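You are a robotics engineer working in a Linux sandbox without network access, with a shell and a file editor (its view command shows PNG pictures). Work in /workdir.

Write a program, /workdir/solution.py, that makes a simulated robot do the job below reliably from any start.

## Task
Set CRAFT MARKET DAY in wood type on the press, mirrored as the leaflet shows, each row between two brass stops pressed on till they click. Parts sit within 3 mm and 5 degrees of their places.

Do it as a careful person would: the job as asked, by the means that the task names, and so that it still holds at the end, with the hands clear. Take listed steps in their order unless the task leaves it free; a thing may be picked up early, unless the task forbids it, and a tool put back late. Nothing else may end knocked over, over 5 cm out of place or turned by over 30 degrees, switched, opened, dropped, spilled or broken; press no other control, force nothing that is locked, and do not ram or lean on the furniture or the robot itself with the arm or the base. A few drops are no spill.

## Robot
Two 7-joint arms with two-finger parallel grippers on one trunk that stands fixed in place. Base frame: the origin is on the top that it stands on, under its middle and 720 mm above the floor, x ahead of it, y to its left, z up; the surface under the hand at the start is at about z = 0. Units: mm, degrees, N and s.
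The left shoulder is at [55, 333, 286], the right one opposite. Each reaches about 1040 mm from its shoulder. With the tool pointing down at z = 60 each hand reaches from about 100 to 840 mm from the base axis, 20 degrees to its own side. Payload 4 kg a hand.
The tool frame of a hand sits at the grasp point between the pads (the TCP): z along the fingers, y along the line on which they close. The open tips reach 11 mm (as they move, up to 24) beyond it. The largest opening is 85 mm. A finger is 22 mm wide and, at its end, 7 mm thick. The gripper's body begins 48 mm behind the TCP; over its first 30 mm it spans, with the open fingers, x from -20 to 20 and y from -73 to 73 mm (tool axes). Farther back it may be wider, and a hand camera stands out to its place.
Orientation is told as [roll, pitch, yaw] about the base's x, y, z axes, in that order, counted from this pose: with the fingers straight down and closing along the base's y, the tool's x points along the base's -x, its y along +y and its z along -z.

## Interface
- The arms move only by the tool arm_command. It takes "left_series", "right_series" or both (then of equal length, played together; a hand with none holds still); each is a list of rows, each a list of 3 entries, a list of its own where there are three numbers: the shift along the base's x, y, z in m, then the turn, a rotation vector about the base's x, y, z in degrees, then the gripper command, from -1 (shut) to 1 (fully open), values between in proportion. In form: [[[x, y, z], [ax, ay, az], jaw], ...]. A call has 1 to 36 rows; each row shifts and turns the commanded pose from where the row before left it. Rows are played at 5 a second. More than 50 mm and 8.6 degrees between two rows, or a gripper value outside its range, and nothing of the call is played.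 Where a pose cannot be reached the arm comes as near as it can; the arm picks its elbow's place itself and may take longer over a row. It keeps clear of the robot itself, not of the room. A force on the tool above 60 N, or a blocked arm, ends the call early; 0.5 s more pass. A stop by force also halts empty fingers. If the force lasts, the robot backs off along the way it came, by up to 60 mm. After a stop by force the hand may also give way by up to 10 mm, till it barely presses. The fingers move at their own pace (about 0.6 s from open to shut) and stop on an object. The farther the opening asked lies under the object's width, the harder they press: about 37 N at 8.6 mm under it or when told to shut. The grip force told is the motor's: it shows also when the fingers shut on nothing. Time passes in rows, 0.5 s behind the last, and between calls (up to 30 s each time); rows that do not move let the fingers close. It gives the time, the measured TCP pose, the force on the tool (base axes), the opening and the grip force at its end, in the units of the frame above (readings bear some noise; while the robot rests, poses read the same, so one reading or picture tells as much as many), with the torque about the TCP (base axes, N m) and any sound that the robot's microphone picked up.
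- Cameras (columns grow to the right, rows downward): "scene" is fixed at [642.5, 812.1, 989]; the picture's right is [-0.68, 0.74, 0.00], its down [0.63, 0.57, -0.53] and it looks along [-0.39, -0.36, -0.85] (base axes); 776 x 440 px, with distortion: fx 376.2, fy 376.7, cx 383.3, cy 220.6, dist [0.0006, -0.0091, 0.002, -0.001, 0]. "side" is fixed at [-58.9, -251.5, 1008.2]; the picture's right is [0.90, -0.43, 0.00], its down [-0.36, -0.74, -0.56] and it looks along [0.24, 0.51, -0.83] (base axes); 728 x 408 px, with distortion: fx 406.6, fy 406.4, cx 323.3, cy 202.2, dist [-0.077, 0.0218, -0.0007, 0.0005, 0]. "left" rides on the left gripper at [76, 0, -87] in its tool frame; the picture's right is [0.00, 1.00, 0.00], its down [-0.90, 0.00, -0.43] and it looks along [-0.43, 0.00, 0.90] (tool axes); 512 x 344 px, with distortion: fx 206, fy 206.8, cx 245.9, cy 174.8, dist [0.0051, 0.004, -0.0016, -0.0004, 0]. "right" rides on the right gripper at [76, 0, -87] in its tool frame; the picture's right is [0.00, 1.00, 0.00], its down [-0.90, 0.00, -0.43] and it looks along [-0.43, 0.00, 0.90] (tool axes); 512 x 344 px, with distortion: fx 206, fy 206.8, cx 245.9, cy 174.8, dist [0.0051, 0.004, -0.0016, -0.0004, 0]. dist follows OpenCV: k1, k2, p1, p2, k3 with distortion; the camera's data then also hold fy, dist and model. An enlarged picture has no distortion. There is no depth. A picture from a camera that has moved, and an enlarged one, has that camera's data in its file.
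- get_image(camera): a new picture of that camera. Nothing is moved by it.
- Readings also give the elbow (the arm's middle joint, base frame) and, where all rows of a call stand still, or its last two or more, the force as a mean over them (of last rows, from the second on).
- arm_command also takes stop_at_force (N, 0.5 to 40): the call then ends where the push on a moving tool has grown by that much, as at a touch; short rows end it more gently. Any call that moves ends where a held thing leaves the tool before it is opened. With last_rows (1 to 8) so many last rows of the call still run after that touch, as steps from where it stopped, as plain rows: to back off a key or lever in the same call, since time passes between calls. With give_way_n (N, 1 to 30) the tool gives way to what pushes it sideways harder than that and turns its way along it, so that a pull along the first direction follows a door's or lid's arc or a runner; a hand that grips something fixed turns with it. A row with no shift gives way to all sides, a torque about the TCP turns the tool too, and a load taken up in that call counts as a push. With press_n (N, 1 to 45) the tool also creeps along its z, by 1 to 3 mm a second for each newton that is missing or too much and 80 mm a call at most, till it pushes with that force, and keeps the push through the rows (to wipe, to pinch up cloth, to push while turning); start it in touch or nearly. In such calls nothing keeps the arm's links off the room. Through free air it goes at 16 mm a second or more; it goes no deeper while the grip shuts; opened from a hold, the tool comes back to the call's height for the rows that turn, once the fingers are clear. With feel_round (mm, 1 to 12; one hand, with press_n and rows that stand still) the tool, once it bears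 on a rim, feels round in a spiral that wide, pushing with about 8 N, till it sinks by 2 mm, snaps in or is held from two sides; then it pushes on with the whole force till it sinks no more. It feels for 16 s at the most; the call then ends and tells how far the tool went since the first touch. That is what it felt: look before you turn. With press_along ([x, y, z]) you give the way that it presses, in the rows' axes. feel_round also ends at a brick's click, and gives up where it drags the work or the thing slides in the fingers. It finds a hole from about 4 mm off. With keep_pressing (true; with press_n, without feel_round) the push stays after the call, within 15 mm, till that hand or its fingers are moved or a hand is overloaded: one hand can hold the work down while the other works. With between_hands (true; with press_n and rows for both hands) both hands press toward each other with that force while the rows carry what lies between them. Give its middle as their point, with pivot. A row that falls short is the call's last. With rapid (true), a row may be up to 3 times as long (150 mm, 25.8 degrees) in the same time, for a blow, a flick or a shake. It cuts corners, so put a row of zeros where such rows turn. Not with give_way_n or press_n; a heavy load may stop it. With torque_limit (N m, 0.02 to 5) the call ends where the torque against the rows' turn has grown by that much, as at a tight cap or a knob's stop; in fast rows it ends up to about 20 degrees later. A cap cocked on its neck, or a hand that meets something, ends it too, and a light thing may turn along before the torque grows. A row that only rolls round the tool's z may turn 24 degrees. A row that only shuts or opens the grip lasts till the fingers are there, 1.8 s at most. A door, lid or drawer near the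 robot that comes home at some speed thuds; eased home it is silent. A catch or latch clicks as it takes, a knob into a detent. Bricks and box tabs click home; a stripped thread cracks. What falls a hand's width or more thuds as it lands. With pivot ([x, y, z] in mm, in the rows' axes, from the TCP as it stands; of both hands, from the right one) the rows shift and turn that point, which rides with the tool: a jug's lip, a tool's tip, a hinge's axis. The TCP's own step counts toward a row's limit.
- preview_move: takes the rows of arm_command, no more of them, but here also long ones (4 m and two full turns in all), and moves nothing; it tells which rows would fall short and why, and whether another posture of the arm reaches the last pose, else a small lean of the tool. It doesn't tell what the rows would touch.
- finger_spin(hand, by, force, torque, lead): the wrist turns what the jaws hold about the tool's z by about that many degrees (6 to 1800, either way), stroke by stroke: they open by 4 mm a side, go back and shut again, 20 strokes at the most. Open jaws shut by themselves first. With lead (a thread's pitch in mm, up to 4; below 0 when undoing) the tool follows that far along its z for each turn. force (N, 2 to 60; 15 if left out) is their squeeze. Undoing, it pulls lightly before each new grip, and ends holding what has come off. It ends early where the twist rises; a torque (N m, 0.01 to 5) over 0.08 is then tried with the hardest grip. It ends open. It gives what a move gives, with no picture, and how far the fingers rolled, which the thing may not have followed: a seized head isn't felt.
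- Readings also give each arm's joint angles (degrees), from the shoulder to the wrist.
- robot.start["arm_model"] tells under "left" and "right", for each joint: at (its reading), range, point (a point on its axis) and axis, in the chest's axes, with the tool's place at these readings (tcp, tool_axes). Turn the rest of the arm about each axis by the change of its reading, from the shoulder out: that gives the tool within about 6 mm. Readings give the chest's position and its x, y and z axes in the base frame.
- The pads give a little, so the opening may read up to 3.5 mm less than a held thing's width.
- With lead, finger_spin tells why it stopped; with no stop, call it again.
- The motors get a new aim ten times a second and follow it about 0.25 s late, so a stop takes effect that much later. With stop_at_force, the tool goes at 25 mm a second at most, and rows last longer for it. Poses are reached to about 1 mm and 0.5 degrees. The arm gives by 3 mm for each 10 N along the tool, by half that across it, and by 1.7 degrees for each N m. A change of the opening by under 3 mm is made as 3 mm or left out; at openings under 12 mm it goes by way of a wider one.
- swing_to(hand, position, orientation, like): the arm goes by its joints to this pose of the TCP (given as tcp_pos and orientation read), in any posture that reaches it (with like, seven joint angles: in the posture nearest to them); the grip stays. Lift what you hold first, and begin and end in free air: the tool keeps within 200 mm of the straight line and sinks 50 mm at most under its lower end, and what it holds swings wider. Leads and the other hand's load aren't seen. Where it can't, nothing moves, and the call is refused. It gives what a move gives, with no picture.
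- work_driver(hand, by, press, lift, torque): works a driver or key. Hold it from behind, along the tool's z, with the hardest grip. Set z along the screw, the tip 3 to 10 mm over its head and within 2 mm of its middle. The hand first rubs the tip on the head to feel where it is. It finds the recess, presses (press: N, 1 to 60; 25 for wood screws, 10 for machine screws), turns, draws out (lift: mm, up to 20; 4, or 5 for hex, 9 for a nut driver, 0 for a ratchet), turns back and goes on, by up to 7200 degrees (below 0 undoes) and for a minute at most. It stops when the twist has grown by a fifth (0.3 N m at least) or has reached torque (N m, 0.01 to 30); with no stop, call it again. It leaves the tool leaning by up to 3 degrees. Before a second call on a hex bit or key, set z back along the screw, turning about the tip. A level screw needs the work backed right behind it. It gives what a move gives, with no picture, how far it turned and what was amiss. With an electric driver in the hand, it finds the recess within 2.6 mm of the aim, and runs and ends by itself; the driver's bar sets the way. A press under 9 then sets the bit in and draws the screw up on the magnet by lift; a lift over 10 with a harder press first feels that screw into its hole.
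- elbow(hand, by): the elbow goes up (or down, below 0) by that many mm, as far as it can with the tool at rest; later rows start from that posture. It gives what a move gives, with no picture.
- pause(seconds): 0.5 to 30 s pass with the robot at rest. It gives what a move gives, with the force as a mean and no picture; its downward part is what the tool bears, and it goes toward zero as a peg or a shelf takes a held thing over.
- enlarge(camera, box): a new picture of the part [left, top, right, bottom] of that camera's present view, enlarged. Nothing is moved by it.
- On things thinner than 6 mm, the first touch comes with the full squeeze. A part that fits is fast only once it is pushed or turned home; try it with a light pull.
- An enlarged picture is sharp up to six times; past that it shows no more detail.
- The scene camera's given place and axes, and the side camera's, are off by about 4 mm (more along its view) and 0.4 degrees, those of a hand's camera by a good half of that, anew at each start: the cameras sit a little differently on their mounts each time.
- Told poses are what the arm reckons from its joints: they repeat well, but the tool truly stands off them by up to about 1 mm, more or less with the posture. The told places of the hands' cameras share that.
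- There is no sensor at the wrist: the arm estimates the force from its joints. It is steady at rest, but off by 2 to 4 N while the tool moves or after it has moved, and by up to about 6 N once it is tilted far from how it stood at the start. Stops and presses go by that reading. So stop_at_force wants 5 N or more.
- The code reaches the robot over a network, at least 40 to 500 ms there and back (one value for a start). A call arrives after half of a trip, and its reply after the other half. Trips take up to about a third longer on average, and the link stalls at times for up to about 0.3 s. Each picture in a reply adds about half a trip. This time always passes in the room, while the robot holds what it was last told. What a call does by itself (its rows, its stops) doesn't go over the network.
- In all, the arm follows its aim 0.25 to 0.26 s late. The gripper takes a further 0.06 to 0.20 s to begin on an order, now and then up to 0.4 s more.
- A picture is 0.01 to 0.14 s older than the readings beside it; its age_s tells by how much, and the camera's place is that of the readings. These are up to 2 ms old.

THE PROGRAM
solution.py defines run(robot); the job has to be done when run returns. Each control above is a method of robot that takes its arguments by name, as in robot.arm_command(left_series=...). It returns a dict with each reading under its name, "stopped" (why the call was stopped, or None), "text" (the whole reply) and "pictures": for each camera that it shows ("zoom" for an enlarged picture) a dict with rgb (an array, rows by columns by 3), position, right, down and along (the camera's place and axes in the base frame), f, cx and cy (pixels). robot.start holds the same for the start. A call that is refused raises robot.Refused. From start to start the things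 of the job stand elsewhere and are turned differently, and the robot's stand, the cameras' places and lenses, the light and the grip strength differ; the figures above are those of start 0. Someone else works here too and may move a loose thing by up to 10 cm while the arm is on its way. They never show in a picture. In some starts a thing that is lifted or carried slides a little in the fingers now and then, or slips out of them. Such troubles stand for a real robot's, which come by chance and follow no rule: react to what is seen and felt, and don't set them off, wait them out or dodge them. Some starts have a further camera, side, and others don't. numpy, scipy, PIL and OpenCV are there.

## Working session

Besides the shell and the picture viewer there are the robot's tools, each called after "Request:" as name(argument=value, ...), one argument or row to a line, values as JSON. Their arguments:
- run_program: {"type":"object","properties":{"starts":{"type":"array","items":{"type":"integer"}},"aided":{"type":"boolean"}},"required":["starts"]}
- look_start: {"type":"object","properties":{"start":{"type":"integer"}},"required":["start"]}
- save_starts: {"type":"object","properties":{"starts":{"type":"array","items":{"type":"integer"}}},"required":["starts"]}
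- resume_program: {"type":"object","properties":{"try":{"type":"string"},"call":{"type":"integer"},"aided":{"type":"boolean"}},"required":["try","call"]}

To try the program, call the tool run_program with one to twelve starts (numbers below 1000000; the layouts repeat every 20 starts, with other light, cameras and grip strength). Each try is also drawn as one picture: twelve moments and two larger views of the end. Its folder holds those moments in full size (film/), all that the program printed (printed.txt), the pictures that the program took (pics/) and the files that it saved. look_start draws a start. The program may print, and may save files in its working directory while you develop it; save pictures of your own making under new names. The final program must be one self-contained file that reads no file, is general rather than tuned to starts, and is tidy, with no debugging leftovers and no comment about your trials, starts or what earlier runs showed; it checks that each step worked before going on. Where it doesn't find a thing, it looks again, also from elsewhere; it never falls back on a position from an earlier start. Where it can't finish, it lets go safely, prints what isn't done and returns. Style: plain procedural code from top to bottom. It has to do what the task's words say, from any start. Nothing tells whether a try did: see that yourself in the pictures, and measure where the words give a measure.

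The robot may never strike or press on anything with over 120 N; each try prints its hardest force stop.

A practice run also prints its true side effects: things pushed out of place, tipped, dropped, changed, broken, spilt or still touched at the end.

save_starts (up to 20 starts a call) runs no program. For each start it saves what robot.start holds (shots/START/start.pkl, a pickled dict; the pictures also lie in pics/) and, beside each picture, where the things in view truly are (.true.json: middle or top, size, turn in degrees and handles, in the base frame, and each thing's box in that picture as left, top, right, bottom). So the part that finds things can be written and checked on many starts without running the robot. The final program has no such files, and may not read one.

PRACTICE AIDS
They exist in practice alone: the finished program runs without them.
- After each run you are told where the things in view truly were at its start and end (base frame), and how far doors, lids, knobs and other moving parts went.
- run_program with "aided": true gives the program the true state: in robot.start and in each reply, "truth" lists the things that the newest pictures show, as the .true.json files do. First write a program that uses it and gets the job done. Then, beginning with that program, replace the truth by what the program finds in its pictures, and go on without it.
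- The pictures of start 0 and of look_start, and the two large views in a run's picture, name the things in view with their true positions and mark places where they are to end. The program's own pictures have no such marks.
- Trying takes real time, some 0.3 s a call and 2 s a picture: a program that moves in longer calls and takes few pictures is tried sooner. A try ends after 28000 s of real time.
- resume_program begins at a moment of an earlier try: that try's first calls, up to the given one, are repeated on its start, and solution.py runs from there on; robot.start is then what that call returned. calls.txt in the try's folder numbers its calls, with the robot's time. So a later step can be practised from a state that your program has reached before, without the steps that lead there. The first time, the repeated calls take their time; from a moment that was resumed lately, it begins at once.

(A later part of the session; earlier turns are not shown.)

```bash
cd /workdir; cat src/s9_hand.py src/sa_main.py dev/hooks.py build.sh dev/lib.py dev/v1.py
```

```text
# ---------------------------------------------------------------- handling a part

def settle(job, hand, goal):
    """Moves to a tool pose nearby and makes up for what the arm falls short."""
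    for _ in range(2):
        if norm(six_of(inv(goal) @ tool_now(job, hand))) > 0.5:
            move(job, hand, goal)


def push(job, hand, force, seconds, **options):
    rows = rows_through(job, hand, [np.eye(4)] * round(5 * seconds + 1))
    return play(job, hand, rows, press_n=force, press_along=[0, 0, -1], **options)


def height_over(job, hand, tool):
    return tool_now(job, hand)[2, 3] - tool[2, 3]


def is_holding(job, plan):
    return -4 < opening_now(job, plan.hand) - plan.span < 2


def shun(job, plan, pose):
    """Notes that the planned grip did not work at this pose of the part."""
    job.shunned.append((plan.hand, pose @ plan.grip))
    return False


def loaded_shape(plan):
    return hand_shape(round(plan.span)) + (balls(apply(plan.in_hand, body_of(plan.part.kind))),)


def can_deliver(job, plan):
    """Whether the arm, now above the part, would get through the rest of the plan."""
    hand, over_end = plan.hand, raised(plan.end) @ plan.grip
    things = obstacles(job, hand, plan.part)
    for climb in (0, 60, 250):
        ways = routes(job, hand, tool_now(job, hand), over_end, loaded_shape(plan), things, climb, twist_now(job, hand))
        for way in itertools.islice(ways, 0, 30, 6):
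            down = way[-1] - (0, 0, over_end[2, 3] - (plan.end @ plan.grip)[2, 3], 0, 0, 0)
            if can_follow(job, hand, np.vstack([way, down])):
                return True
    return False


def pick_up(job, plan):
    """Looks at the part from above, grips it and lifts it; False if things are not as planned."""
    hand, part = plan.hand, plan.part
    set_opening(job, hand, plan.span + JAW_ROOM)
    if not reach(job, hand, raised(plan.start) @ plan.grip):
        return shun(job, plan, plan.start)
    if not can_deliver(job, plan):
        return shun(job, plan, plan.end)
    pic = look(job, hand, part.pose[:3, 3], 1.5)
    seen = [other for other in take_in(job, pic) if other.kind == part.kind and apart(other.pose, part.pose) < 18]
    if not seen:
        return doubt(job, part)
    start = seen[0].pose @ inv(part.pose) @ plan.start
    if norm(six_of(inv(plan.start) @ start)) > 10:
        return False
    plan.start, plan.part = start, min(job.loose, key=lambda other: apart(other.pose, start))
    tool = pic.to_arm @ start @ plan.grip
    shape = hand_shape(round(plan.span + JAW_ROOM))
    if clearance(job, hand, tool[None], shape, obstacles(job, hand, plan.part))[0] < 0:
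        return False
    move(job, hand, shift(z=25) @ tool)
    move(job, hand, tool, 5, stop_at_force=8)
    if norm(six_of(inv(tool) @ tool_now(job, hand))) > 2.5:
        move(job, hand, shift(z=40) @ tool)
        return shun(job, plan, plan.start)
    set_opening(job, hand, 0)
    if not is_holding(job, plan):
        let_go(job, plan, 40)
        return shun(job, plan, plan.start)
    plan.in_hand = inv(tool_now(job, hand)) @ pic.to_arm @ start
    plan.in_hand[1, 3] = 0
    job.loose = [other for other in job.loose if other is not plan.part]
    job.held = plan
    move(job, hand, pic.to_arm @ raised(start) @ plan.grip)
    return True


def let_go(job, plan, rise):
    set_opening(job, plan.hand, plan.span + JAW_ROOM)
    job.held = None
    move(job, plan.hand, shift(z=rise) @ tool_now(job, plan.hand))


def carry(job, plan, pose):
    """Takes the held part to a pose, low over the bench if there is such a way."""
    for climb in (0, 60, 250):
        if is_holding(job, plan) and travel(job, plan.hand, pose @ plan.grip, loaded_shape(plan), climb=climb):
            return is_holding(job, plan)
    return False


def lay_down(job, plan, pose):
    """Lays the held part on the bench."""
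    hand, tool = plan.hand, pose @ inv(plan.in_hand)
    if not carry(job, plan, raised(pose)):
        return False
    move(job, hand, shift(z=28) @ tool)
    move(job, hand, shift(z=-4) @ tool, 3, stop_at_force=6)
    if not is_holding(job, plan):
        return False
    if height_over(job, hand, tool) > 10:
        move(job, hand, raised(pose) @ plan.grip)
        return False
    let_go(job, plan, 45)
    job.loose.append(Record(kind=plan.part.kind, pose=pose, range=np.inf))
    return True


def free_hand(job):
    """Lays down what a hand still holds, or notes where it was lost."""
    plan = job.held
    if plan is None:
        return
    here = tool_now(job, plan.hand) @ plan.in_hand
    if is_holding(job, plan):
        move(job, plan.hand, shift(z=max(CARRY_HEIGHT - here[2, 3], 0)) @ tool_now(job, plan.hand))
        poses, costs = strain_on_bench(job, plan, free_spots(job))
        costs = costs.ravel() + [apart(pose, here) / 200 + abs(wrap(yaw_of(pose) - yaw_of(here))) / 200 for pose in poses]
        for index in np.argsort(costs)[:60:10]:
            if not is_holding(job, plan) or lay_down(job, plan, poses[index]):
                break
        else:
            raise Trouble("there is no place to lay a part down")
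    if job.held:
        job.hints.insert(0, tool_now(job, plan.hand)[:3, 3])
        let_go(job, plan, 30)


# ---------------------------------------------------------------- setting a part on the press

def find_press_again(job, pic, part, press, spread):
    """The press as a picture shows it round a part, which counts for more than what the arm reckons."""
    edges = press_edges([(other.kind, inv(job.press) @ other.pose) for other in job.placed if other is not part])
    return fit(cover(pic, [apply(part.pose, body_of(part.kind))], 3), press, edges, spread * np.repeat((1, 0.2), 3))


def sight(job, plan):
    """Finds the held part and the press from one place; gives the tool pose that puts the part at its goal."""
    kind, hand = plan.part.kind, plan.hand
    wide, close = look(job, hand), look(job, hand, (plan.end + tool_now(job, hand) @ plan.in_hand)[:3, 3] / 2, 2.2)
    spread = (1.5, 1.5, 1, 1, 1, 0.01) if kind == STOP else (2, 1, 2, 0.5, 3, 0.5)
    search = [(0, 6, 1), (1, 2, 1), (2, 4, 1)] + ([] if kind == STOP else [(4, 4, 2)])
    pose, share = fit(close, close.tool @ plan.in_hand, part_edges(kind), spread, search)
    press, press_share = find_press_again(job, wide, Record(kind=kind, pose=pose), job.press, 1.5)
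    if share < 0.55 or press_share < 0.45:
        return None
    press, _ = find_press_again(job, close, Record(kind=kind, pose=pose), press, 0.4)
    plan.in_hand = inv(close.tool) @ pose
    return close.to_arm @ press @ inv(job.press) @ plan.end @ inv(plan.in_hand)


def seat_letter(job, plan, tool):
    """Lowers the letter onto the bar beside its place and slides it up to its neighbour."""
    hand, right = plan.hand, job.press[:3, 0]
    beside = shift(*(-2.5 * right)) @ tool
    move(job, hand, shift(z=height_over(job, hand, tool)) @ beside)
    move(job, hand, shift(z=7) @ beside, 5, stop_at_force=8)
    if height_over(job, hand, tool) > 9 or not is_holding(job, plan):
        return False
    settle(job, hand, shift(z=7) @ beside)
    move(job, hand, shift(z=-2.5) @ beside, 1.5, stop_at_force=5)
    if height_over(job, hand, tool) > 2 or not is_holding(job, plan):
        return False
    move(job, hand, shift(z=height_over(job, hand, tool) + 0.3) @ shift(*(0.6 * right)) @ tool, 1, stop_at_force=8)
    return True


def seat_stop(job, plan, tool):
    """Lowers the stop beside the end of its row, brings it over its pin and slips it on."""
    hand = plan.hand
    beside = shift(*(2.5 * job.press[:3, 0] * np.sign((inv(job.press) @ plan.end)[0, 3]))) @ tool
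    move(job, hand, shift(z=height_over(job, hand, tool)) @ beside)
    move(job, hand, shift(z=11.5) @ beside, 4, stop_at_force=8)
    if height_over(job, hand, tool) > 13.5 or not is_holding(job, plan):
        return False
    settle(job, hand, shift(z=11.5) @ tool)
    push(job, hand, 9, 1.8)
    if height_over(job, hand, tool) > 4.5 and is_holding(job, plan):
        push(job, hand, 10, 1, feel_round=3)
    return height_over(job, hand, tool) < 4.5 and is_holding(job, plan)


def deliver(job, plan):
    """Carries the held part to its goal, seats it and lets go; False if it is not there."""
    hand, kind = plan.hand, plan.part.kind
    if not carry(job, plan, raised(plan.end)):
        return shun(job, plan, plan.end)
    for _ in range(3):
        tool = sight(job, plan)
        if tool is not None and (seat_stop if kind == STOP else seat_letter)(job, plan, tool):
            let_go(job, plan, 34)
            return True
        if not is_holding(job, plan):
            return False
        move(job, hand, shift(z=-height_over(job, hand, raised(plan.end) @ plan.grip)) @ tool_now(job, hand))
    return shun(job, plan, plan.end)


def press_home(job, part, first_hand):
    """Presses on a stop with shut fingers; tells whether it clicked."""
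    poses = lookalikes(STOP, part.pose @ shift(z=STOP_HEIGHT + 2))
    tips = np.array([shift(aside) @ turn(y=tilt) @ DOWN @ shift(11 * np.sign(tilt), 0, -tip_of(0))
                     for tilt in (0, -20, 10, 20, 30, 40, 50) for aside in (0, -3, 3, -5, 5)])
    tools = (poses[:, None] @ tips).reshape(-1, 4, 4)
    for hand in (first_hand, other_hand(first_hand)):
        cost = strain(job, hand, tools, hand_shape(0), obstacles(job, hand, part, parked=True), (-2, 10))
        cost += [(lean_of(tool @ DOWN) / 30) ** 2 + norm(six_of(inv(tool_now(job, hand)) @ tool)) / 60 for tool in tools]
        for index in np.argsort(cost)[:6]:
            set_opening(job, hand, 0)
            if np.isfinite(cost[index]) and reach(job, hand, shift(z=5) @ tools[index]):
                for force in (25, 35, 45):
                    push(job, hand, force, 2)
                    clicked = "snap" in job.now["text"]
                    if clicked:
                        break
                move(job, hand, shift(z=22) @ tools[index])
                return clicked
    return False


def inspect(job, hand, part):
    """Measures where a set part lies on the press; False if it can't be made out."""
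    pic = look(job, hand, part.pose[:3, 3], 1.2)
    press, press_share = find_press_again(job, pic, part, job.press, 1.5)
    spread = (2, 2, 2, 1, 1, 0.01 if part.kind == STOP else 1)
    pose, share = fit(pic, press @ inv(job.press) @ part.pose, part_edges(part.kind), spread, [(0, 4, 1), (1, 2, 1), (2, 4, 1)])
    if share > 0.5 and press_share > 0.45:
        part.pose = job.press @ inv(press) @ pose
    return share > 0.5 and press_share > 0.45


# ---------------------------------------------------------------- the job

def steps_of(job):
    """The leaflet's steps: name, kind and goal of each part."""
    stops = [(f"the {'right' if x > 0 else 'left'} stop of {word}", STOP, job.press @ shift(x, y, STOP_SEAT))
             for (x, y), (word, _) in zip(PINS, ROWS * 2)]
    letters = []
    for (word, y), (x, _) in zip(ROWS, PINS):
        x -= WIDTH[STOP] / 2 + PLAY
        for kind in word:
            letters.append((f"the {kind} of {word}", kind, job.press @ shift(x - WIDTH[kind] / 2, y, BED)))
            x -= WIDTH[kind] + PLAY
    return stops[:3] + letters + stops[3:]


def set_part(job, name, kind, goal):
    job.shunned = []
    for _ in range(14):
        if all(part.kind != kind for part in job.loose):
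            search(job, [kind], 9)
        plan = choose_plan(job, kind, goal)
        if plan is None:
            raise Trouble(f"{name} can't be found or reached")
        if not pick_up(job, plan):
            continue
        if not plan.final:
            lay_down(job, plan, plan.end) or shun(job, plan, plan.end)
        elif deliver(job, plan):
            part = Record(kind=kind, pose=goal)
            job.placed.append(part)
            if kind == STOP:
                if not press_home(job, part, plan.hand):
                    raise Trouble(f"{name} does not click")
            else:
                inspect(job, plan.hand, part)
            return
        free_hand(job)
    raise Trouble(f"{name} does not go into its place")


def get_ready(job):
    job.press, _ = find_press(job.views)
    job.leaflet, _ = find_leaflet(job.views, job.press)
    for hand in HANDS:
        job.home[hand] = home_of(job, hand)
    calibrate(job)
    survey(job)


def run(robot):
    job = new_job(robot)
    try:
        get_ready(job)
        for name, kind, goal in steps_of(job):
            set_part(job, name, kind, goal)
    except Trouble as trouble:
        print("Not done:", trouble)
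    free_hand(job)
    for hand in HANDS:
        park(job, hand)


import pickle as _pk, time as _tm, traceback as _tb
np.set_printoptions(precision=2,suppress=True,linewidth=200)
_LOG=open('log.txt','a',buffering=1);_PICS=[];_J=[None];_T0=_tm.time()
def log(*a):
    j=_J[0];print(f"[{j.now['clock'] if j else 0:6.1f} {_tm.time()-_T0:4.0f} p{len(_PICS)}]",*a,file=_LOG)
def _wrap(name,after,before=None):
    f=globals()[name]
    def g(*a,**k):
        if before: before(*a,**k)
        r=f(*a,**k);after(r,*a,**k);return r
    globals()[name]=g
_LAST=[None];_REF=[np.eye(4)];_FITLOG=[False]
def _newjob(r,robot):
    _J[0]=r;e=robot.enlarge
    def enlarge(**k): _LAST[0]=e(**k);return _LAST[0]
    robot.enlarge=enlarge;el=robot.elbow;sw=robot.swing_to
    def elbow(**k):
        h=k['hand'];a=r.now;b=el(**k);log('    elbow',k,a[h+'_elbow'],b[h+'_elbow'],b['stopped']);return b
    def swing_to(**k): log('!swing',k);return sw(**k)
    robot.elbow=elbow;robot.swing_to=swing_to
_wrap('new_job',_newjob)
def _look(r,job,hand,*a,**k):
    shot=dict(_LAST[0]['pictures']['zoom'])
    _PICS.append(dict(shot=shot,hand=hand,mount=job.mount[hand].copy(),balance=job.balance[hand].copy(),opening=opening_now(job,hand),press=job.press.copy(),truth=_LAST[0].get('truth'),leaflet=job.leaflet,
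        placed=[(p.kind,p.pose.copy()) for p in job.placed],loose=[(p.kind,p.pose.copy()) for p in job.loose],fits=[]));r.index=len(_PICS)-1
_wrap('look',_look)
def _pp(job,pose): return coords_of(inv(job.press)@pose).round()
def _play(r,job,hand,rows,**k):
    n=job.now;extra=[l[:150] for l in n['text'].split('\n') if not l.startswith(('left','right','clock','chest'))]
    d=(inv(job.press)[:3,:3]@(tool_now(job,hand)-_REF[0])[:3,3])
    if k: log('    play',hand,{a:b for a,b in k.items() if a!='press_along'},d,n[hand+'_ft_force'],n[hand+'_gripper_width'],[e[:60] for e in extra])
    elif not r or extra: log('!   play',hand,_pp(job,tool_now(job,hand)),n[hand+'_ft_force'],n[hand+'_gripper_width'],extra)
_wrap('play',_play)
_wrap('travel',lambda r,job,hand,goal,*a,**k:log('   travel' if r else '!  travel',hand,_pp(job,goal),r,np.round(job.now[hand+'_joint angles']),k.get('climb','')))
def can_follow(job,hand,waypoints):
    reply=job.robot.preview_move(**{hand+"_series":rows_through(job,hand,steps_along(waypoints,400,60))})
    ok="fall short" not in reply["text"]
    if not ok: log('!   preview',hand,waypoints.round().astype(int).tolist(),reply['text'][:200].replace('\n',' '))
    return ok
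_fit=fit
def fit(pic,pose,edges_of,*a,**k):
    r=_fit(pic,pose,edges_of,*a,**k)
    if _FITLOG[0]:
        log('    fit',six_of(inv(pose)@r[0]),round(r[1],2))
        if hasattr(pic,'index'): _PICS[pic.index]['fits'].append((r[0],edges_of(pic,r[0])))
    return r
def _logged(name):
    f=globals()[name]
    def g(*a,**k):
        _FITLOG[0]=True
        try: return f(*a,**k)
        finally: _FITLOG[0]=False
    globals()[name]=g
_logged('sight');_logged('inspect')
def _state(job):
    st={k:v for k,v in vars(job).items() if k not in('robot','views','lens')};st['now']={k:v for k,v in job.now.items() if k not in('pictures','truth')};return st
def _plan(r,job,kind,goal):
    if r is None: log('!plan None',kind);_pk.dump(_state(job),open('stuck.pkl','wb'));return
    _REF[0]=r.start@r.grip
    log(' plan' if r.final else '!plan relay',kind,r.hand,round(r.cost,2),r.span,coords_of(r.grip).round(),_pp(job,r.start@r.grip),_pp(job,r.end@r.grip))
_wrap('choose_plan',_plan)
_wrap('set_part',lambda *a:None,lambda job,name,*a:log('STEP',name))
_wrap('pick_up',lambda r,job,p:log('  picked' if r else '! picked',r,opening_now(job,p.hand),six_of(p.in_hand@p.grip)))
def _sight(r,job,p):
    if r is None: log('! sight failed')
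    else: _REF[0]=r;log('  sight',six_of(inv(p.end@p.grip)@r),'in hand',six_of(p.in_hand@p.grip))
_wrap('sight',_sight)
for _n in('seat_letter','seat_stop','deliver','press_home','lay_down','carry','can_deliver'): _wrap(_n,lambda r,*a,_n=_n,**k:r or log('! '+_n,r))
_wrap('inspect',lambda r,job,hand,part:log('  inspect' if r else '! inspect',part.kind,r,min((six_of(inv(g)@part.pose) for _,k,g in steps_of(job)),key=norm)))
_wrap('scan',lambda r,job,t,d:log(' scan',apply(inv(job.press),t).round(),r is not None,missing(job),len(job.loose),[apply(inv(job.press),h)[:2].round().tolist() for h in job.hints]))
_wrap('doubt',lambda *a:None,lambda job,p:log('! doubt',p.kind))
_wrap('free_hand',lambda *a:None,lambda job:job.held and log('! free_hand',is_holding(job,job.held),_pp(job,tool_now(job,job.held.hand))))
_wrap('survey',lambda r,job:_pk.dump(_state(job),open('job.pkl','wb')))
_run=run
def run(robot):
    try: _run(robot)
    except Exception: print(_tb.format_exc());log('!',_tb.format_exc())
    log('END');_pk.dump(_PICS,open('pics.pkl','wb'))
#!/bin/bash
cd /workdir; cat src/s*.py "$@" > solution.py; python3 -m py_compile solution.py && wc -l solution.py
import sys,pickle,glob,time,json
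sys.path.insert(0,'/workdir/dev')
from show import sheet
for f in sorted(glob.glob('/workdir/src/s*.py')): exec(compile(open(f).read(),f,'exec'))
np.set_printoptions(precision=2,suppress=True,linewidth=170)
L=lambda r:pickle.load(open(glob.glob(f'/workdir/runs/{r}*/pics.pkl')[0],'rb'))
CAM0=np.eye(4);CAM0[:3,:3]=np.array([[0,1,0],[-0.9033,0,-0.429],[-0.429,0,0.9033]]).T;CAM0[:3,3]=76,0,-87
def draw(pic,items,k=1,mask=True):
    im=np.clip(pic.rgb,0,255).astype(np.uint8)
    if mask: im[pic.free==0]=im[pic.free==0]//2+np.uint8([60,0,60])
    im=cv2.resize(im,None,fx=k,fy=k,interpolation=cv2.INTER_CUBIC)
    for pose,e,col in items:
        uv=(project(pic,apply(pose,e[:,:6].reshape(-1,2,3)))+.5)*k-.5
        for a,b in uv:
            if abs(a).max()<9000 and abs(b).max()<9000: cv2.line(im,tuple(np.int32(a*8)),tuple(np.int32(b*8)),col,1,cv2.LINE_AA,3)
    return im
def R(run,start): return pickle.load(open(glob.glob(f'/workdir/runs/{run}_start{start}/pics.pkl')[0],'rb'))
def pic_of(r,mask=True):
    p=picture_from(r['shot'],r['mount'],r['balance']);p.tool=p.told@inv(CAMERA)
    return cover(p,[apply(p.tool,b) for b in gripper_blocks(r['opening'])]) if mask else p
exec(open('/workdir/dev/lib.py').read())
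# usage: v1.py run "[(start,i),...]" cols [scale] [mask]
run=sys.argv[1];ims=[];cache={};k=float(sys.argv[4]) if len(sys.argv)>4 else 1
for s,i in eval(sys.argv[2]):
    P=cache.setdefault(s,None) or R(run,s);cache[s]=P
    r=P[i];pic=pic_of(r)
    items=[(pose,part_edges(kk)(pic,pose),(0,0,255)) for kk,pose in r['loose']]+[(pose,e,(255,0,0)) for pose,e in r['fits']]
    im=draw(pic,items,k=k,mask=len(sys.argv)>5);cv2.putText(im,f'{s}/{i}',(5,20),0,.6,(255,255,0),2);ims.append(im)
sheet(ims,int(sys.argv[3]) if len(sys.argv)>3 else 3,'/workdir/dev/a.png')
```

```bash
cd /workdir; sed -n '/STEP the right stop of DAY/,$p' runs/017_start0/log.txt | cut -c1-200; echo ------; sed -n '/STEP the right stop of MARKET/,$p' runs/017_start22/log.txt | cut -c1-200
```

```text
[ 141.1   91 p17] STEP the right stop of DAY
[ 141.1   92 p17]  plan stop left 0.83 20 [ -5.   0.  30.   0. -20.   0.] [-216. -180.   30.   15.  -20.    0.] [ 68. -67.  54. -90. -20.   0.]
[ 148.7   96 p17]    travel right [ 896.  145.  310. -120.    0.    0.] True [  4.  21.  49.  86. -16.  80.  16.] 
[ 151.1   98 p17]    travel left [-216. -180.   84.   15.  -20.    0.] True [-83.  28.   4. 125. -11.  46.  -9.] 
[ 154.2  100 p18]     play left {'stop_at_force': 8} [ 2.31  0.91 -0.57] [-0.5, 0.1, 0.2] 27.7 []
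[ 156.2  102 p18]   picked True 20.1 [ 0.78  0.12 -0.07  0.18 -0.14 -0.31]
[ 159.9  105 p18]    travel left [ 68. -67.  84. -90. -20.   0.] True [-11.  27. -26. 136.  10.  40. -23.] 0
[ 159.9  106 p20]     fit [ 1.03  0.09  0.01  0.05 -0.8  -0.  ] 1.0
[ 159.9  106 p20]     fit [ 0.8   0.08 -0.52  0.12 -0.2   0.02] 0.88
[ 159.9  106 p20]     fit [-0.26  0.34  0.03 -0.04  0.05  0.05] 0.75
[ 159.9  106 p20]   sight [ 1.44  1.25 -0.01 -0.32  1.21  0.38] in hand [ 0.22  0.18  0.21  0.12 -0.94 -0.29]
[ 162.7  109 p20]     play left {'stop_at_force': 8} [ 2.97 -0.6  12.13] [-0.1, -1.1, 1.2] 20.1 []
[ 166.8  112 p20]     play left {'press_n': 9} [-0.23 -0.41  2.13] [-2.1, 0.9, 7.2] 20.1 []
[ 171.3  116 p20]    travel left [ 68. -69.  72. -90. -20.   0.] True [ -9.  28. -25. 137.  11.  37. -25.] 
[ 173.9  118 p20]     play left {'press_n': 25} [-1.13 -3.11 12.03] [-0.3, -1.5, 24.8] 0.0 []
[ 176.5  120 p20]     play left {'press_n': 35} [-1.23 -3.01 11.83] [-1.2, -2.5, 33.8] 0.0 []
[ 179.1  122 p20]     play left {'press_n': 45} [-1.03 -3.11 11.33] [0.3, -2.3, 46.3] 0.0 []
[ 179.9  123 p20] !   play left [ 68. -69.  76. -90. -20.   0.] [-2.4, -1.4, -0.5] 0.0 ['heard: snap']
[ 179.9  123 p20] ! press_home False
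[ 183.3  125 p20]    travel left [-383.  -83.  310.  -20.    0.    0.] True [-67.  17.   5.  85.  -2.  78.   2.] 
[ 183.3  125 p20] END
------
[ 131.9   81 p14] STEP the right stop of MARKET
[ 131.9   82 p14]  plan stop right 0.38 20 [ 0.  0. 27.  0.  0.  0.] [ 205. -154.   27.   15.    0.   -0.] [117.  -0.  52.   0.   0.   0.]
[ 139.3   86 p14]    travel left [-384.  -84.  310.  -20.    0.    0.] True [-40.  20.  42.  86. -13.  79.  13.] 
[ 145.3   89 p14]    travel right [ 205. -154.   81.   15.    0.   -0.] True [78. 39. -4. 97.  4. 45. 21.] 
[ 149.9   92 p15]     play right {'stop_at_force': 8} [-1.13 -0.79 -0.26] [0.4, 0.4, 1.0] 27.6 []
[ 154.6   94 p15] ! picked False 27.9 [0. 0. 0. 0. 0. 0.]
[ 154.6   95 p15]  plan stop left 0.45 20 [ 3.  0. 29.  0. 10.  0.] [-209.  -57.   29.   75.   10.    0.] [119.   0.  53.   0.  10.   0.]
[ 162.8   98 p15]    travel right [ 894.  143.  310. -120.    0.    0.] True [  4.  21.  49.  87. -16.  80.  16.] 
[ 166.6  101 p15]     elbow {'hand': 'left', 'by': 66.33831914859013} [297.1, 349.1, 633.0] [220.0, 415.0, 666.1] None
[ 168.9  101 p15]    travel left [-209.  -57.   83.   75.   10.    0.] True [ -26.   25.   23.  130.   -1.   31. -117.] 
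[ 173.8  103 p16]     play left {'stop_at_force': 8} [-1.07 -1.09 -0.08] [-0.2, -0.2, -0.9] 27.9 []
[ 176.7  106 p16]   picked True 20.0 [-1.04  0.08  0.02  0.14 -0.02  0.26]
[ 179.9  108 p16]    travel left [119.   0.  83.   0.  10.   0.] True [  36.   22.    4.  136.   15.   29. -136.] 0
[ 179.9  109 p18]     fit [ 0.39 -0.03 -0.07 -0.05  0.38 -0.  ] 0.88
[ 179.9  110 p18]     fit [ 0.89  0.68 -0.26  0.35 -0.22  0.  ] 0.84
[ 179.9  110 p18]     fit [ 0.19 -0.53  0.45 -0.03 -0.03 -0.01] 0.84
[ 179.9  110 p18]   sight [ 1.39 -1.55 -0.82 -0.43 -0.4  -0.24] in hand [-1.63  0.08  0.    0.18  0.37  0.27]
[ 183.9  112 p18]     play left {'stop_at_force': 8} [ 2.86  0.37 11.85] [-0.7, 0.2, 0.3] 20.0 []
[ 188.6  116 p18]     play left {'press_n': 9} [0.16 0.86 0.55] [-0.9, 1.6, 8.9] 20.0 []
[ 194.2  119 p18]    travel left [115.   0.  71.   0.  10.   0.] True [  37.   23.    5.  137.   15.   26. -136.] 
[ 197.1  121 p18]     play left {'press_n': 25} [-2.74  1.66 10.45] [-1.6, 1.4, 23.4] 0.0 []
[ 199.9  123 p18]     play left {'press_n': 35} [-2.84  1.66 10.35] [-2.5, 2.8, 35.2] 0.0 []
[ 202.8  126 p18]     play left {'press_n': 45} [-3.04  1.66 10.25] [-3.3, 4.0, 46.9] 0.0 []
[ 203.8  126 p18] ! press_home False
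[ 208.4  129 p18]    travel left [-384.  -84.  310.  -20.    0.    0.] True [-78.  18. -10.  85.   3.  77.  -2.] 
[ 208.4  129 p18] END
```

```bash
cd /workdir; sed -n '/STEP the T of CRAFT/,$p' runs/017_start5/log.txt | cut -c1-230 | head -70; echo ------; sed -n '/STEP the A of CRAFT/,/STEP the F/p' runs/017_start4/log.txt | cut -c1-200; sed -n '/STEP the D of DAY/,/STEP the Y/p' runs/017_start6/log.txt | cut -c1-200
```

```text
[ 286.6  200 p36] STEP the T of CRAFT
[ 286.6  200 p36]  plan T left 0.46 50.8 [ -2.   0.  26.   0. -10.   0.] [-284.  -85.   26.   18.  -10.   -0.] [-67.  72.  46.  -0. -10.  -0.]
[ 293.9  203 p36]     elbow {'hand': 'left', 'by': 60.738952193483215} [241.0, 475.0, 637.1] [158.1, 487.8, 664.0] None
[ 295.7  203 p36]    travel left [-284.  -85.   80.   18.  -10.   -0.] True [-56.  26.  25. 130. -25.  38.  -7.] 
[ 298.6  205 p37]     play left {'stop_at_force': 8} [-0.39 -0.18 -1.18] [0.5, -0.4, 1.5] 58.8 []
[ 301.1  207 p37]   picked True 50.8 [ 0.37 -0.02 -0.5  -0.04  0.11 -0.06]
[ 303.6  208 p37]    travel left [-67.  72.  80.  -0. -10.  -0.] True [-10.  21.  13. 138. -30.  29. -40.] 0
[ 303.6  209 p39]     fit [-9.3   1.15  1.99 -0.01  2.22 -0.15] 0.44
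[ 303.6  209 p39]     fit [0.76 1.3  0.52 0.46 0.18 0.07] 0.8
[ 303.6  209 p39] ! sight failed
[ 305.4  211 p41]     fit [-8.12  2.89  0.24 -0.08  2.43 -0.25] 0.44
[ 305.4  211 p41]     fit [0.83 1.08 0.49 0.46 0.14 0.09] 0.82
[ 305.4  211 p41] ! sight failed
[ 306.3  212 p43]     fit [-8.19  2.71  0.23 -0.05  2.73 -0.24] 0.42
[ 306.3  212 p43]     fit [0.89 1.07 0.49 0.47 0.12 0.09] 0.8
[ 306.3  212 p43] ! sight failed
[ 307.4  212 p43] ! deliver False
[ 307.4  212 p43] ! free_hand True [-66.  72.  80.   0. -10.   0.]
[ 310.8  215 p43]    travel left [-322.   40.   80.    0.  -10.    0.] True [-43.  33.  20. 112. -22.  47. -13.] 0
[ 314.1  217 p43]     play left {'stop_at_force': 6} [-39.1  124.53  17.52] [0.1, -0.7, 0.1] 50.8 ['stopped in row 6 (left hand): the force on the tool changed ']
[ 315.6  218 p43] ! lay_down False
[ 317.8  219 p43]    travel left [-321.    2.   80.  -60.  -10.   -0.] True [-47.  31.  10. 115.  -1.  43.  27.] 0
[ 321.1  221 p43]     play left {'stop_at_force': 6} [-36.9   86.23  16.12] [-0.4, -0.9, -0.2] 50.8 ['stopped in row 6 (left hand): the force on the tool changed ']
[ 321.9  222 p43] ! lay_down False
[ 325.7  224 p43]    travel left [-361.  -42.   80.   60.  -10.    0.] True [-52.  32.  33. 120. -40.  44. -37.] 0
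[ 328.4  226 p43]     play left {'stop_at_force': 6} [-78.    43.23  16.52] [0.6, -0.7, 3.0] 48.8 ['stopped in row 6 (left hand): the force on the tool changed ']
[ 329.6  227 p43] ! lay_down False
[ 334.1  230 p43]    travel left [-360.  -38.   80.  -90.  -10.    0.] True [-55.  31.   6. 116.   9.  39.  52.] 0
[ 336.8  232 p43]     play left {'stop_at_force': 6} [-76.71  46.83  16.82] [-0.6, 1.7, 0.6] 48.8 ['stopped in row 6 (left hand): the force on the tool changed ']
[ 337.5  232 p43] ! lay_down False
[ 338.4  233 p43]    travel left [-360.  -78.   80.  -90.  -10.    0.] True [-60.  29.   6. 120.  10.  36.  57.] 0
[ 340.9  235 p43]     play left {'stop_at_force': 6} [-76.51   6.23  16.82] [0.2, 0.9, 0.4] 48.8 ['stopped in row 6 (left hand): the force on the tool changed ']
[ 341.7  235 p43] ! lay_down False
[ 346.1  238 p43]    travel left [-401. -122.   80.   60.  -10.    0.] True [-64.  35.  34. 114. -38.  49. -27.] 0
[ 348.6  240 p43]     play left {'stop_at_force': 6} [-117.61  -35.67   16.42] [0.1, -0.1, 1.6] 48.4 ['stopped in row 6 (left hand): the force on the tool changed ']
[ 349.5  241 p43] ! lay_down False
[ 349.5  241 p43] ! free_hand True [-401. -122.   81.   60.  -10.   -0.]
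[ 351.2  242 p43]    travel left [-401. -122.   80.   60.  -10.    0.] True [-64.  35.  34. 115. -38.  48. -26.] 0
[ 353.8  244 p43]     play left {'stop_at_force': 6} [-117.1   -36.27   16.72] [0.6, -0.2, 1.4] 48.4 ['stopped in row 7 (left hand): the force on the tool changed ']
[ 354.6  244 p43] ! lay_down False
[ 356.0  245 p43]    travel left [-362.  -81.   80.   30.  -10.    0.] True [-58.  32.  28. 117. -29.  46. -13.] 0
[ 358.6  247 p43]     play left {'stop_at_force': 6} [-77.5    3.33  16.72] [-0.2, -0.2, 1.7] 48.4 ['stopped in row 6 (left hand): the force on the tool changed ']
[ 359.5  247 p43] ! lay_down False
[ 361.8  250 p43]     elbow {'hand': 'left', 'by': 53.9698190237566} [132.0, 583.0, 614.2] [67.0, 567.0, 634.1] None
[ 363.3  250 p43]    travel left [-440. -202.   80.   90.  -10.    0.] True [-87.  34.  19. 111. -31.  43. -53.] 0
[ 365.9  252 p43]     play left {'stop_at_force': 6} [-156.31 -116.46   16.72] [1.0, -0.6, 1.4] 48.4 ['stopped in row 6 (left hand): the force on the tool changed ']
[ 366.6  252 p43] ! lay_down False
[ 368.2  254 p43]    travel left [-521.  -82.   80.   60.  -10.    0.] True [-76.  43.  13.  89. -22.  55. -50.] 0
[ 370.8  255 p43]     play left {'stop_at_force': 6} [-238.4     3.24   16.92] [0.2, 0.1, 0.3] 48.4 ['stopped in row 7 (left hand): the force on the tool changed ']
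[ 372.5  256 p43] ! lay_down False
[ 374.8  258 p43]    travel left [-442. -200.   80.    0.  -10.    0.] True [-90.  37.   4. 101.  -2.  52.   5.] 0
[ 378.1  260 p43]     play left {'stop_at_force': 6} [-159.11 -115.27   17.12] [0.2, -1.2, 2.1] 48.4 ['stopped in row 6 (left hand): the force on the tool changed ']
[ 378.8  261 p43] ! lay_down False
[ 382.5  263 p43]    travel left [-359.  -42.   80.  120.  -10.    0.] True [-54.  26.  24. 130. -43.  26. -95.] 0
[ 384.9  265 p43]     play left {'stop_at_force': 6} [-76.5   42.83  16.62] [0.9, 1.5, 0.4] 48.4 ['stopped in row 6 (left hand): the force on the tool changed ']
[ 385.7  265 p43] ! lay_down False
[ 385.7  265 p43] ! Traceback (most recent call last):
  File "solution.py", line 1521, in run
    try: _run(robot)
         ~~~~^^^^^^^
  File "solution.py", line 1441, in run
    free_hand(job)
    ~~~~~~~~~^^^^^
  File "solution.py", line 1455, in g
    r=f(*a,**k);after(r,*a,**k);return r
  File "solution.py", line 1275, in free_hand
    raise Trouble("there is no place to lay a part down")
<run_path>.Trouble: there is no place to lay a part down

[ 385.7  265 p43] END
------
[ 248.0  172 p30] STEP the A of CRAFT
[ 248.0  172 p30]  plan A left 0.16 50.8 [ 0.  0. 25.  0.  0.  0.] [-319.   82.   25.  -16.    0.    0.] [-5. 72. 45. -0.  0.  0.]
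[ 252.7  175 p30]    travel left [-319.   82.   79.  -16.    0.    0.] True [-32.  38.  24. 102. -21.  44.  -7.] 
[ 255.7  177 p31]     play left {'stop_at_force': 8} [-0.87 -0.2   0.16] [0.4, 0.0, 1.6] 58.8 []
[ 259.2  180 p31]   picked True 50.8 [ 0.28  0.12  0.32  0.27 -0.02  0.09]
[ 261.6  181 p31] !   play left [-7. 71. 78.  0.  0.  0.] [0.1, 1.7, 1.0] 0.0 ['stopped in row 8 (left hand): the held thing left the tool; the commanded pose is now the measured one']
[ 261.6  181 p31] !  travel left [-5. 72. 79. -0.  0.  0.] False [ 18.  25.  30. 132. -26.  28. -57.] 0
[ 261.6  181 p31] ! carry False
[ 261.6  181 p31] ! deliver False
[ 261.6  181 p31] ! free_hand False [-7. 71. 78.  0.  0.  0.]
[ 263.8  183 p31]  plan A left 0.24 50.8 [  0.   0.  25. 180.   0.   0.] [-460.  -33.   25.  -47.    0.   -0.] [ -5.  72.  45. 180.   0.   0.]
[ 268.6  185 p31]    travel left [-460.  -33.   79.  -47.    0.   -0.] True [-57.  43.  17.  90. -15.  50.  36.] 
[ 272.3  188 p32]     play left {'stop_at_force': 8} [-1.8   0.43  1.07] [0.9, 0.9, 1.1] 58.0 []
[ 274.9  190 p32]   picked True 50.8 [ 0.26 -0.16  1.37 -0.38 -0.02 -0.13]
[ 279.1  193 p32]    travel left [ -5.  72.  79. 180.   0.   0.] True [-18.  25. -17. 131.  16.  27.  77.] 0
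[ 279.1  194 p34]     fit [-0.88 -0.31 -0.87 -0.21 -0.05  0.15] 0.9
[ 279.1  194 p34]     fit [ 0.18  0.56  0.65  0.46 -0.28  0.04] 0.85
[ 279.1  194 p34]     fit [-0.14 -0.37  0.1  -0.    0.02 -0.01] 0.95
[ 279.1  194 p34]   sight [ 0.5  -0.08 -3.55  1.05  0.17  0.21] in hand [-0.64  0.06  2.24 -0.59  0.03 -0.27]
[ 281.9  196 p34]     play left {'stop_at_force': 8} [-3.12 -0.3   7.51] [-0.3, 1.6, 1.6] 50.8 []
[ 285.9  198 p34]     play left {'stop_at_force': 5} [-1.82  0.   -1.99] [0.7, 1.3, 0.5] 50.8 ['stopped in row 7 (left hand): the force on the tool changed ']
[ 287.1  199 p34]     play left {'stop_at_force': 8} [ 0.78 -0.2  -1.79] [0.3, 1.7, -0.2] 50.8 []
[ 289.4  201 p35]     fit [ 0.08 -0.16  0.58 -0.01  0.09  0.01] 0.65
[ 289.4  201 p35]     fit [ 1.23 -0.27 -0.94 -0.13 -0.59  0.08] 0.82
[ 289.4  201 p35]   inspect A True [ 1.23 -0.27 -0.94 -0.13 -0.59  0.08]
[ 289.4  201 p35] STEP the F of CRAFT
[ 615.0  411 p70] STEP the D of DAY
[ 615.0  412 p70]  plan D right 1.5 50.8 [ 6.  0. 28.  0. 30.  0.] [258. 100.  27.  -5.  30.  -0.] [ 46. -72.  48.   0.  30.   0.]
[ 623.4  416 p70]     elbow {'hand': 'left', 'by': 35.83641014985551} [197.8, 317.0, 683.2] [196.0, 320.0, 683.9] None
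[ 624.5  416 p70]    travel left [-827.  175.  310.  -70.    0.    0.] True [  7.  18.  38.  87. -12.  78.  12.] 
[ 629.5  418 p70]    travel right [258. 100.  82.  -5.  30.  -0.] True [-59.  48.  -9.  86. -14.  69. 144.] 
[ 633.2  420 p71]     play right {'stop_at_force': 8} [-1.35  0.42 -0.43] [-1.9, -1.4, 0.6] 58.7 []
[ 635.9  421 p71]   picked True 50.7 [-0.33 -0.05 -0.39 -0.13 -0.14  0.05]
[ 638.4  424 p71]    travel right [ 46. -72.  82.   0.  30.   0.] True [-66.  29. -14. 138. -18.  38. 159.] 0
[ 638.4  425 p73]     fit [-0.19 -0.1   0.07 -0.13  0.96  0.25] 0.91
[ 638.4  425 p73]     fit [ 0.18  0.23 -0.04  0.2  -0.03  0.07] 0.82
[ 638.4  425 p73]     fit [ 0.01  0.55 -0.59  0.03 -0.    0.02] 0.83
[ 638.4  425 p73]   sight [ 0.08  1.24  1.44 -0.31 -0.79 -0.02] in hand [-0.58 -0.07 -0.51  0.11  0.83 -0.1 ]
[ 642.0  427 p73]     play right {'stop_at_force': 8} [-3.03 -0.21  7.35] [-1.7, -0.5, 0.8] 50.7 []
[ 645.3  429 p73]     play right {'stop_at_force': 5} [-3.13  0.39  4.75] [-2.0, -0.6, 0.4] 50.7 ['stopped in row 3 (right hand): the force on the tool changed']
[ 645.3  429 p73] ! seat_letter False
[ 646.2  431 p75]     fit [ 0.05  0.01 -0.03  0.03 -0.04 -0.03] 0.91
[ 646.2  431 p75]     fit [ 0.31  0.34  0.15  0.26 -0.01  0.06] 0.83
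[ 646.2  431 p75]     fit [ 0.08  0.34  0.09  0.01 -0.01 -0.07] 0.9
[ 646.2  431 p75]   sight [ 0.72  0.62  0.99 -0.29 -0.75 -0.01] in hand [-0.62 -0.07 -0.5   0.07  0.79 -0.09]
[ 649.9  434 p75]     play right {'stop_at_force': 8} [-2.9   0.31  6.34] [-1.0, 1.2, -0.1] 50.7 []
[ 653.9  436 p75]     play right {'stop_at_force': 5} [-2.4  -0.3   0.44] [-3.0, -1.9, -0.2] 50.7 ['stopped in row 7 (right hand): the force on the tool changed']
[ 655.4  438 p75]     play right {'stop_at_force': 8} [-0.   -0.3   0.64] [-1.0, 1.1, 0.3] 50.7 []
[ 657.5  439 p76]     fit [0.39 0.48 0.23 0.36 0.09 0.07] 0.84
[ 657.5  439 p76]     fit [-0.13 -0.04 -0.06  0.15  0.49 -0.15] 0.97
[ 657.5  439 p76]   inspect D True [-0.13 -0.04 -0.06  0.15  0.49 -0.15]
[ 657.5  439 p76] STEP the A of DAY
[ 657.5  440 p76]  plan A right 3.06 50.8 [ 7.  0. 27.  0. 40.  0.] [ 274. -182.   27.   -7.   40.   -0.] [ 10. -72.  47.   0.  40.   0.]
[ 661.9  442 p76]    travel right [ 274. -182.   81.   -7.   40.   -0.] True [-100.   49.  -20.   97.    6.   75.  161.] 
[ 665.6  444 p77]     play right {'stop_at_force': 8} [-0.91  1.7   1.27] [-1.6, -1.2, 0.5] 58.7 []
[ 668.3  446 p77]   picked True 50.7 [-0.44 -0.1   0.43 -0.2   0.12 -0.05]
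[ 671.4  449 p77]     elbow {'hand': 'right', 'by': 52.946346449418115} [99.1, -600.2, 606.7] [155.9, -557.0, 627.1] None
[ 673.2  449 p77]    travel right [ 10. -72.  81.   0.  40.   0.] True [-66.  36. -13. 138. -23.  42. 165.] 0
[ 673.2  450 p79]     fit [-0.22  0.05 -0.78 -0.11 -0.15 -0.26] 0.9
[ 673.2  450 p79]     fit [ 0.44  0.49  0.26  0.34 -0.08  0.14] 0.75
[ 673.2  451 p79]     fit [ 0.14  0.1  -0.17  0.01  0.02  0.01] 0.92
[ 673.2  451 p79]   sight [ 0.68  0.42 -0.67  0.    0.15 -0.47] in hand [-0.7  -0.02  1.21 -0.29 -0.04  0.22]
[ 677.5  453 p79]     play right {'stop_at_force': 8} [-2.29  0.23  7.11] [-1.0, -0.6, 2.0] 50.7 []
[ 681.0  455 p79]     play right {'stop_at_force': 5} [-2.89  0.03  3.71] [-1.1, -1.0, -1.0] 50.7 ['stopped in row 4 (right hand): the force on the tool changed']
[ 681.0  455 p79] ! seat_letter False
[ 681.9  457 p81]     fit [-0.01 -0.05 -0.   -0.1  -0.02  0.05] 0.91
[ 681.9  457 p81]     fit [-0.13  0.58 -0.05  0.4  -0.04  0.12] 0.76
[ 681.9  457 p81]     fit [0.11 0.12 0.   0.01 0.03 0.01] 0.92
[ 681.9  457 p81]   sight [ 0.51  0.84 -0.89 -0.08  0.09 -0.63] in hand [-0.69 -0.02  1.22 -0.18 -0.06  0.24]
[ 685.5  459 p81]     play right {'stop_at_force': 8} [-3.07 -0.19  7.25] [-2.6, 0.8, 0.7] 50.7 []
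[ 689.4  462 p81]     play right {'stop_at_force': 5} [-2.27 -0.29  0.85] [-2.0, 0.3, -0.6] 50.7 ['stopped in row 7 (right hand): the force on the tool changed']
[ 690.8  463 p81]     play right {'stop_at_force': 8} [ 0.33 -0.29  1.25] [-0.8, 1.4, -2.1] 50.7 []
[ 693.0  465 p82]     fit [-0.05  0.57 -0.07  0.46  0.13  0.19] 0.79
[ 693.0  465 p82]     fit [ 0.28  0.21  0.81 -0.09  0.11 -0.12] 0.86
[ 693.0  465 p82]   inspect A True [ 0.28  0.21  0.81 -0.09  0.11 -0.12]
[ 693.0  465 p82] STEP the Y of DAY
```

```bash
cd /workdir; python3 dev/v1.py 017 "[(5,36),(5,37),(5,38),(22,14),(22,16),(22,17)]" 3 0.9; ls runs/017_start22 runs/017_start22/film; cat runs/017_start22/calls.txt | tail -40 | cut -c1-200
```

```text
runs/017_start22:
calls.txt
film
film.png
job.pkl
log.txt
pics
pics.pkl
printed.txt
solution.py

runs/017_start22/film:
00_0s.png
01_20s.png
02_34s.png
03_54s.png
04_66s.png
05_86s.png
06_101s.png
07_119s.png
08_135s.png
09_163s.png
10_184s.png
11_209s.png
74 145.3 s arm_command
75 145.7 s preview_move
76 146.0 s enlarge
77 147.3 s arm_command
78 149.9 s arm_command
79 151.3 s arm_command
80 152.8 s arm_command
81 154.6 s arm_command
82 157.1 s arm_command
83 157.4 s preview_move
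84 162.8 s arm_command
85 163.2 s preview_move
86 166.6 s arm_command
87 168.9 s elbow
88 169.3 s preview_move
89 169.7 s enlarge
90 171.2 s arm_command
91 173.8 s arm_command
92 175.4 s arm_command
93 176.7 s arm_command
94 177.1 s preview_move
95 179.9 s arm_command
96 180.2 s enlarge
97 180.8 s enlarge
98 182.0 s arm_command
99 183.9 s arm_command
100 184.9 s arm_command
101 185.9 s arm_command
102 188.6 s arm_command
103 190.2 s arm_command
104 191.3 s arm_command
105 192.8 s arm_command
106 193.2 s preview_move
107 194.2 s arm_command
108 197.1 s arm_command
109 199.9 s arm_command
110 202.8 s arm_command
111 203.8 s arm_command
112 204.2 s preview_move
113 208.4 s arm_command
```

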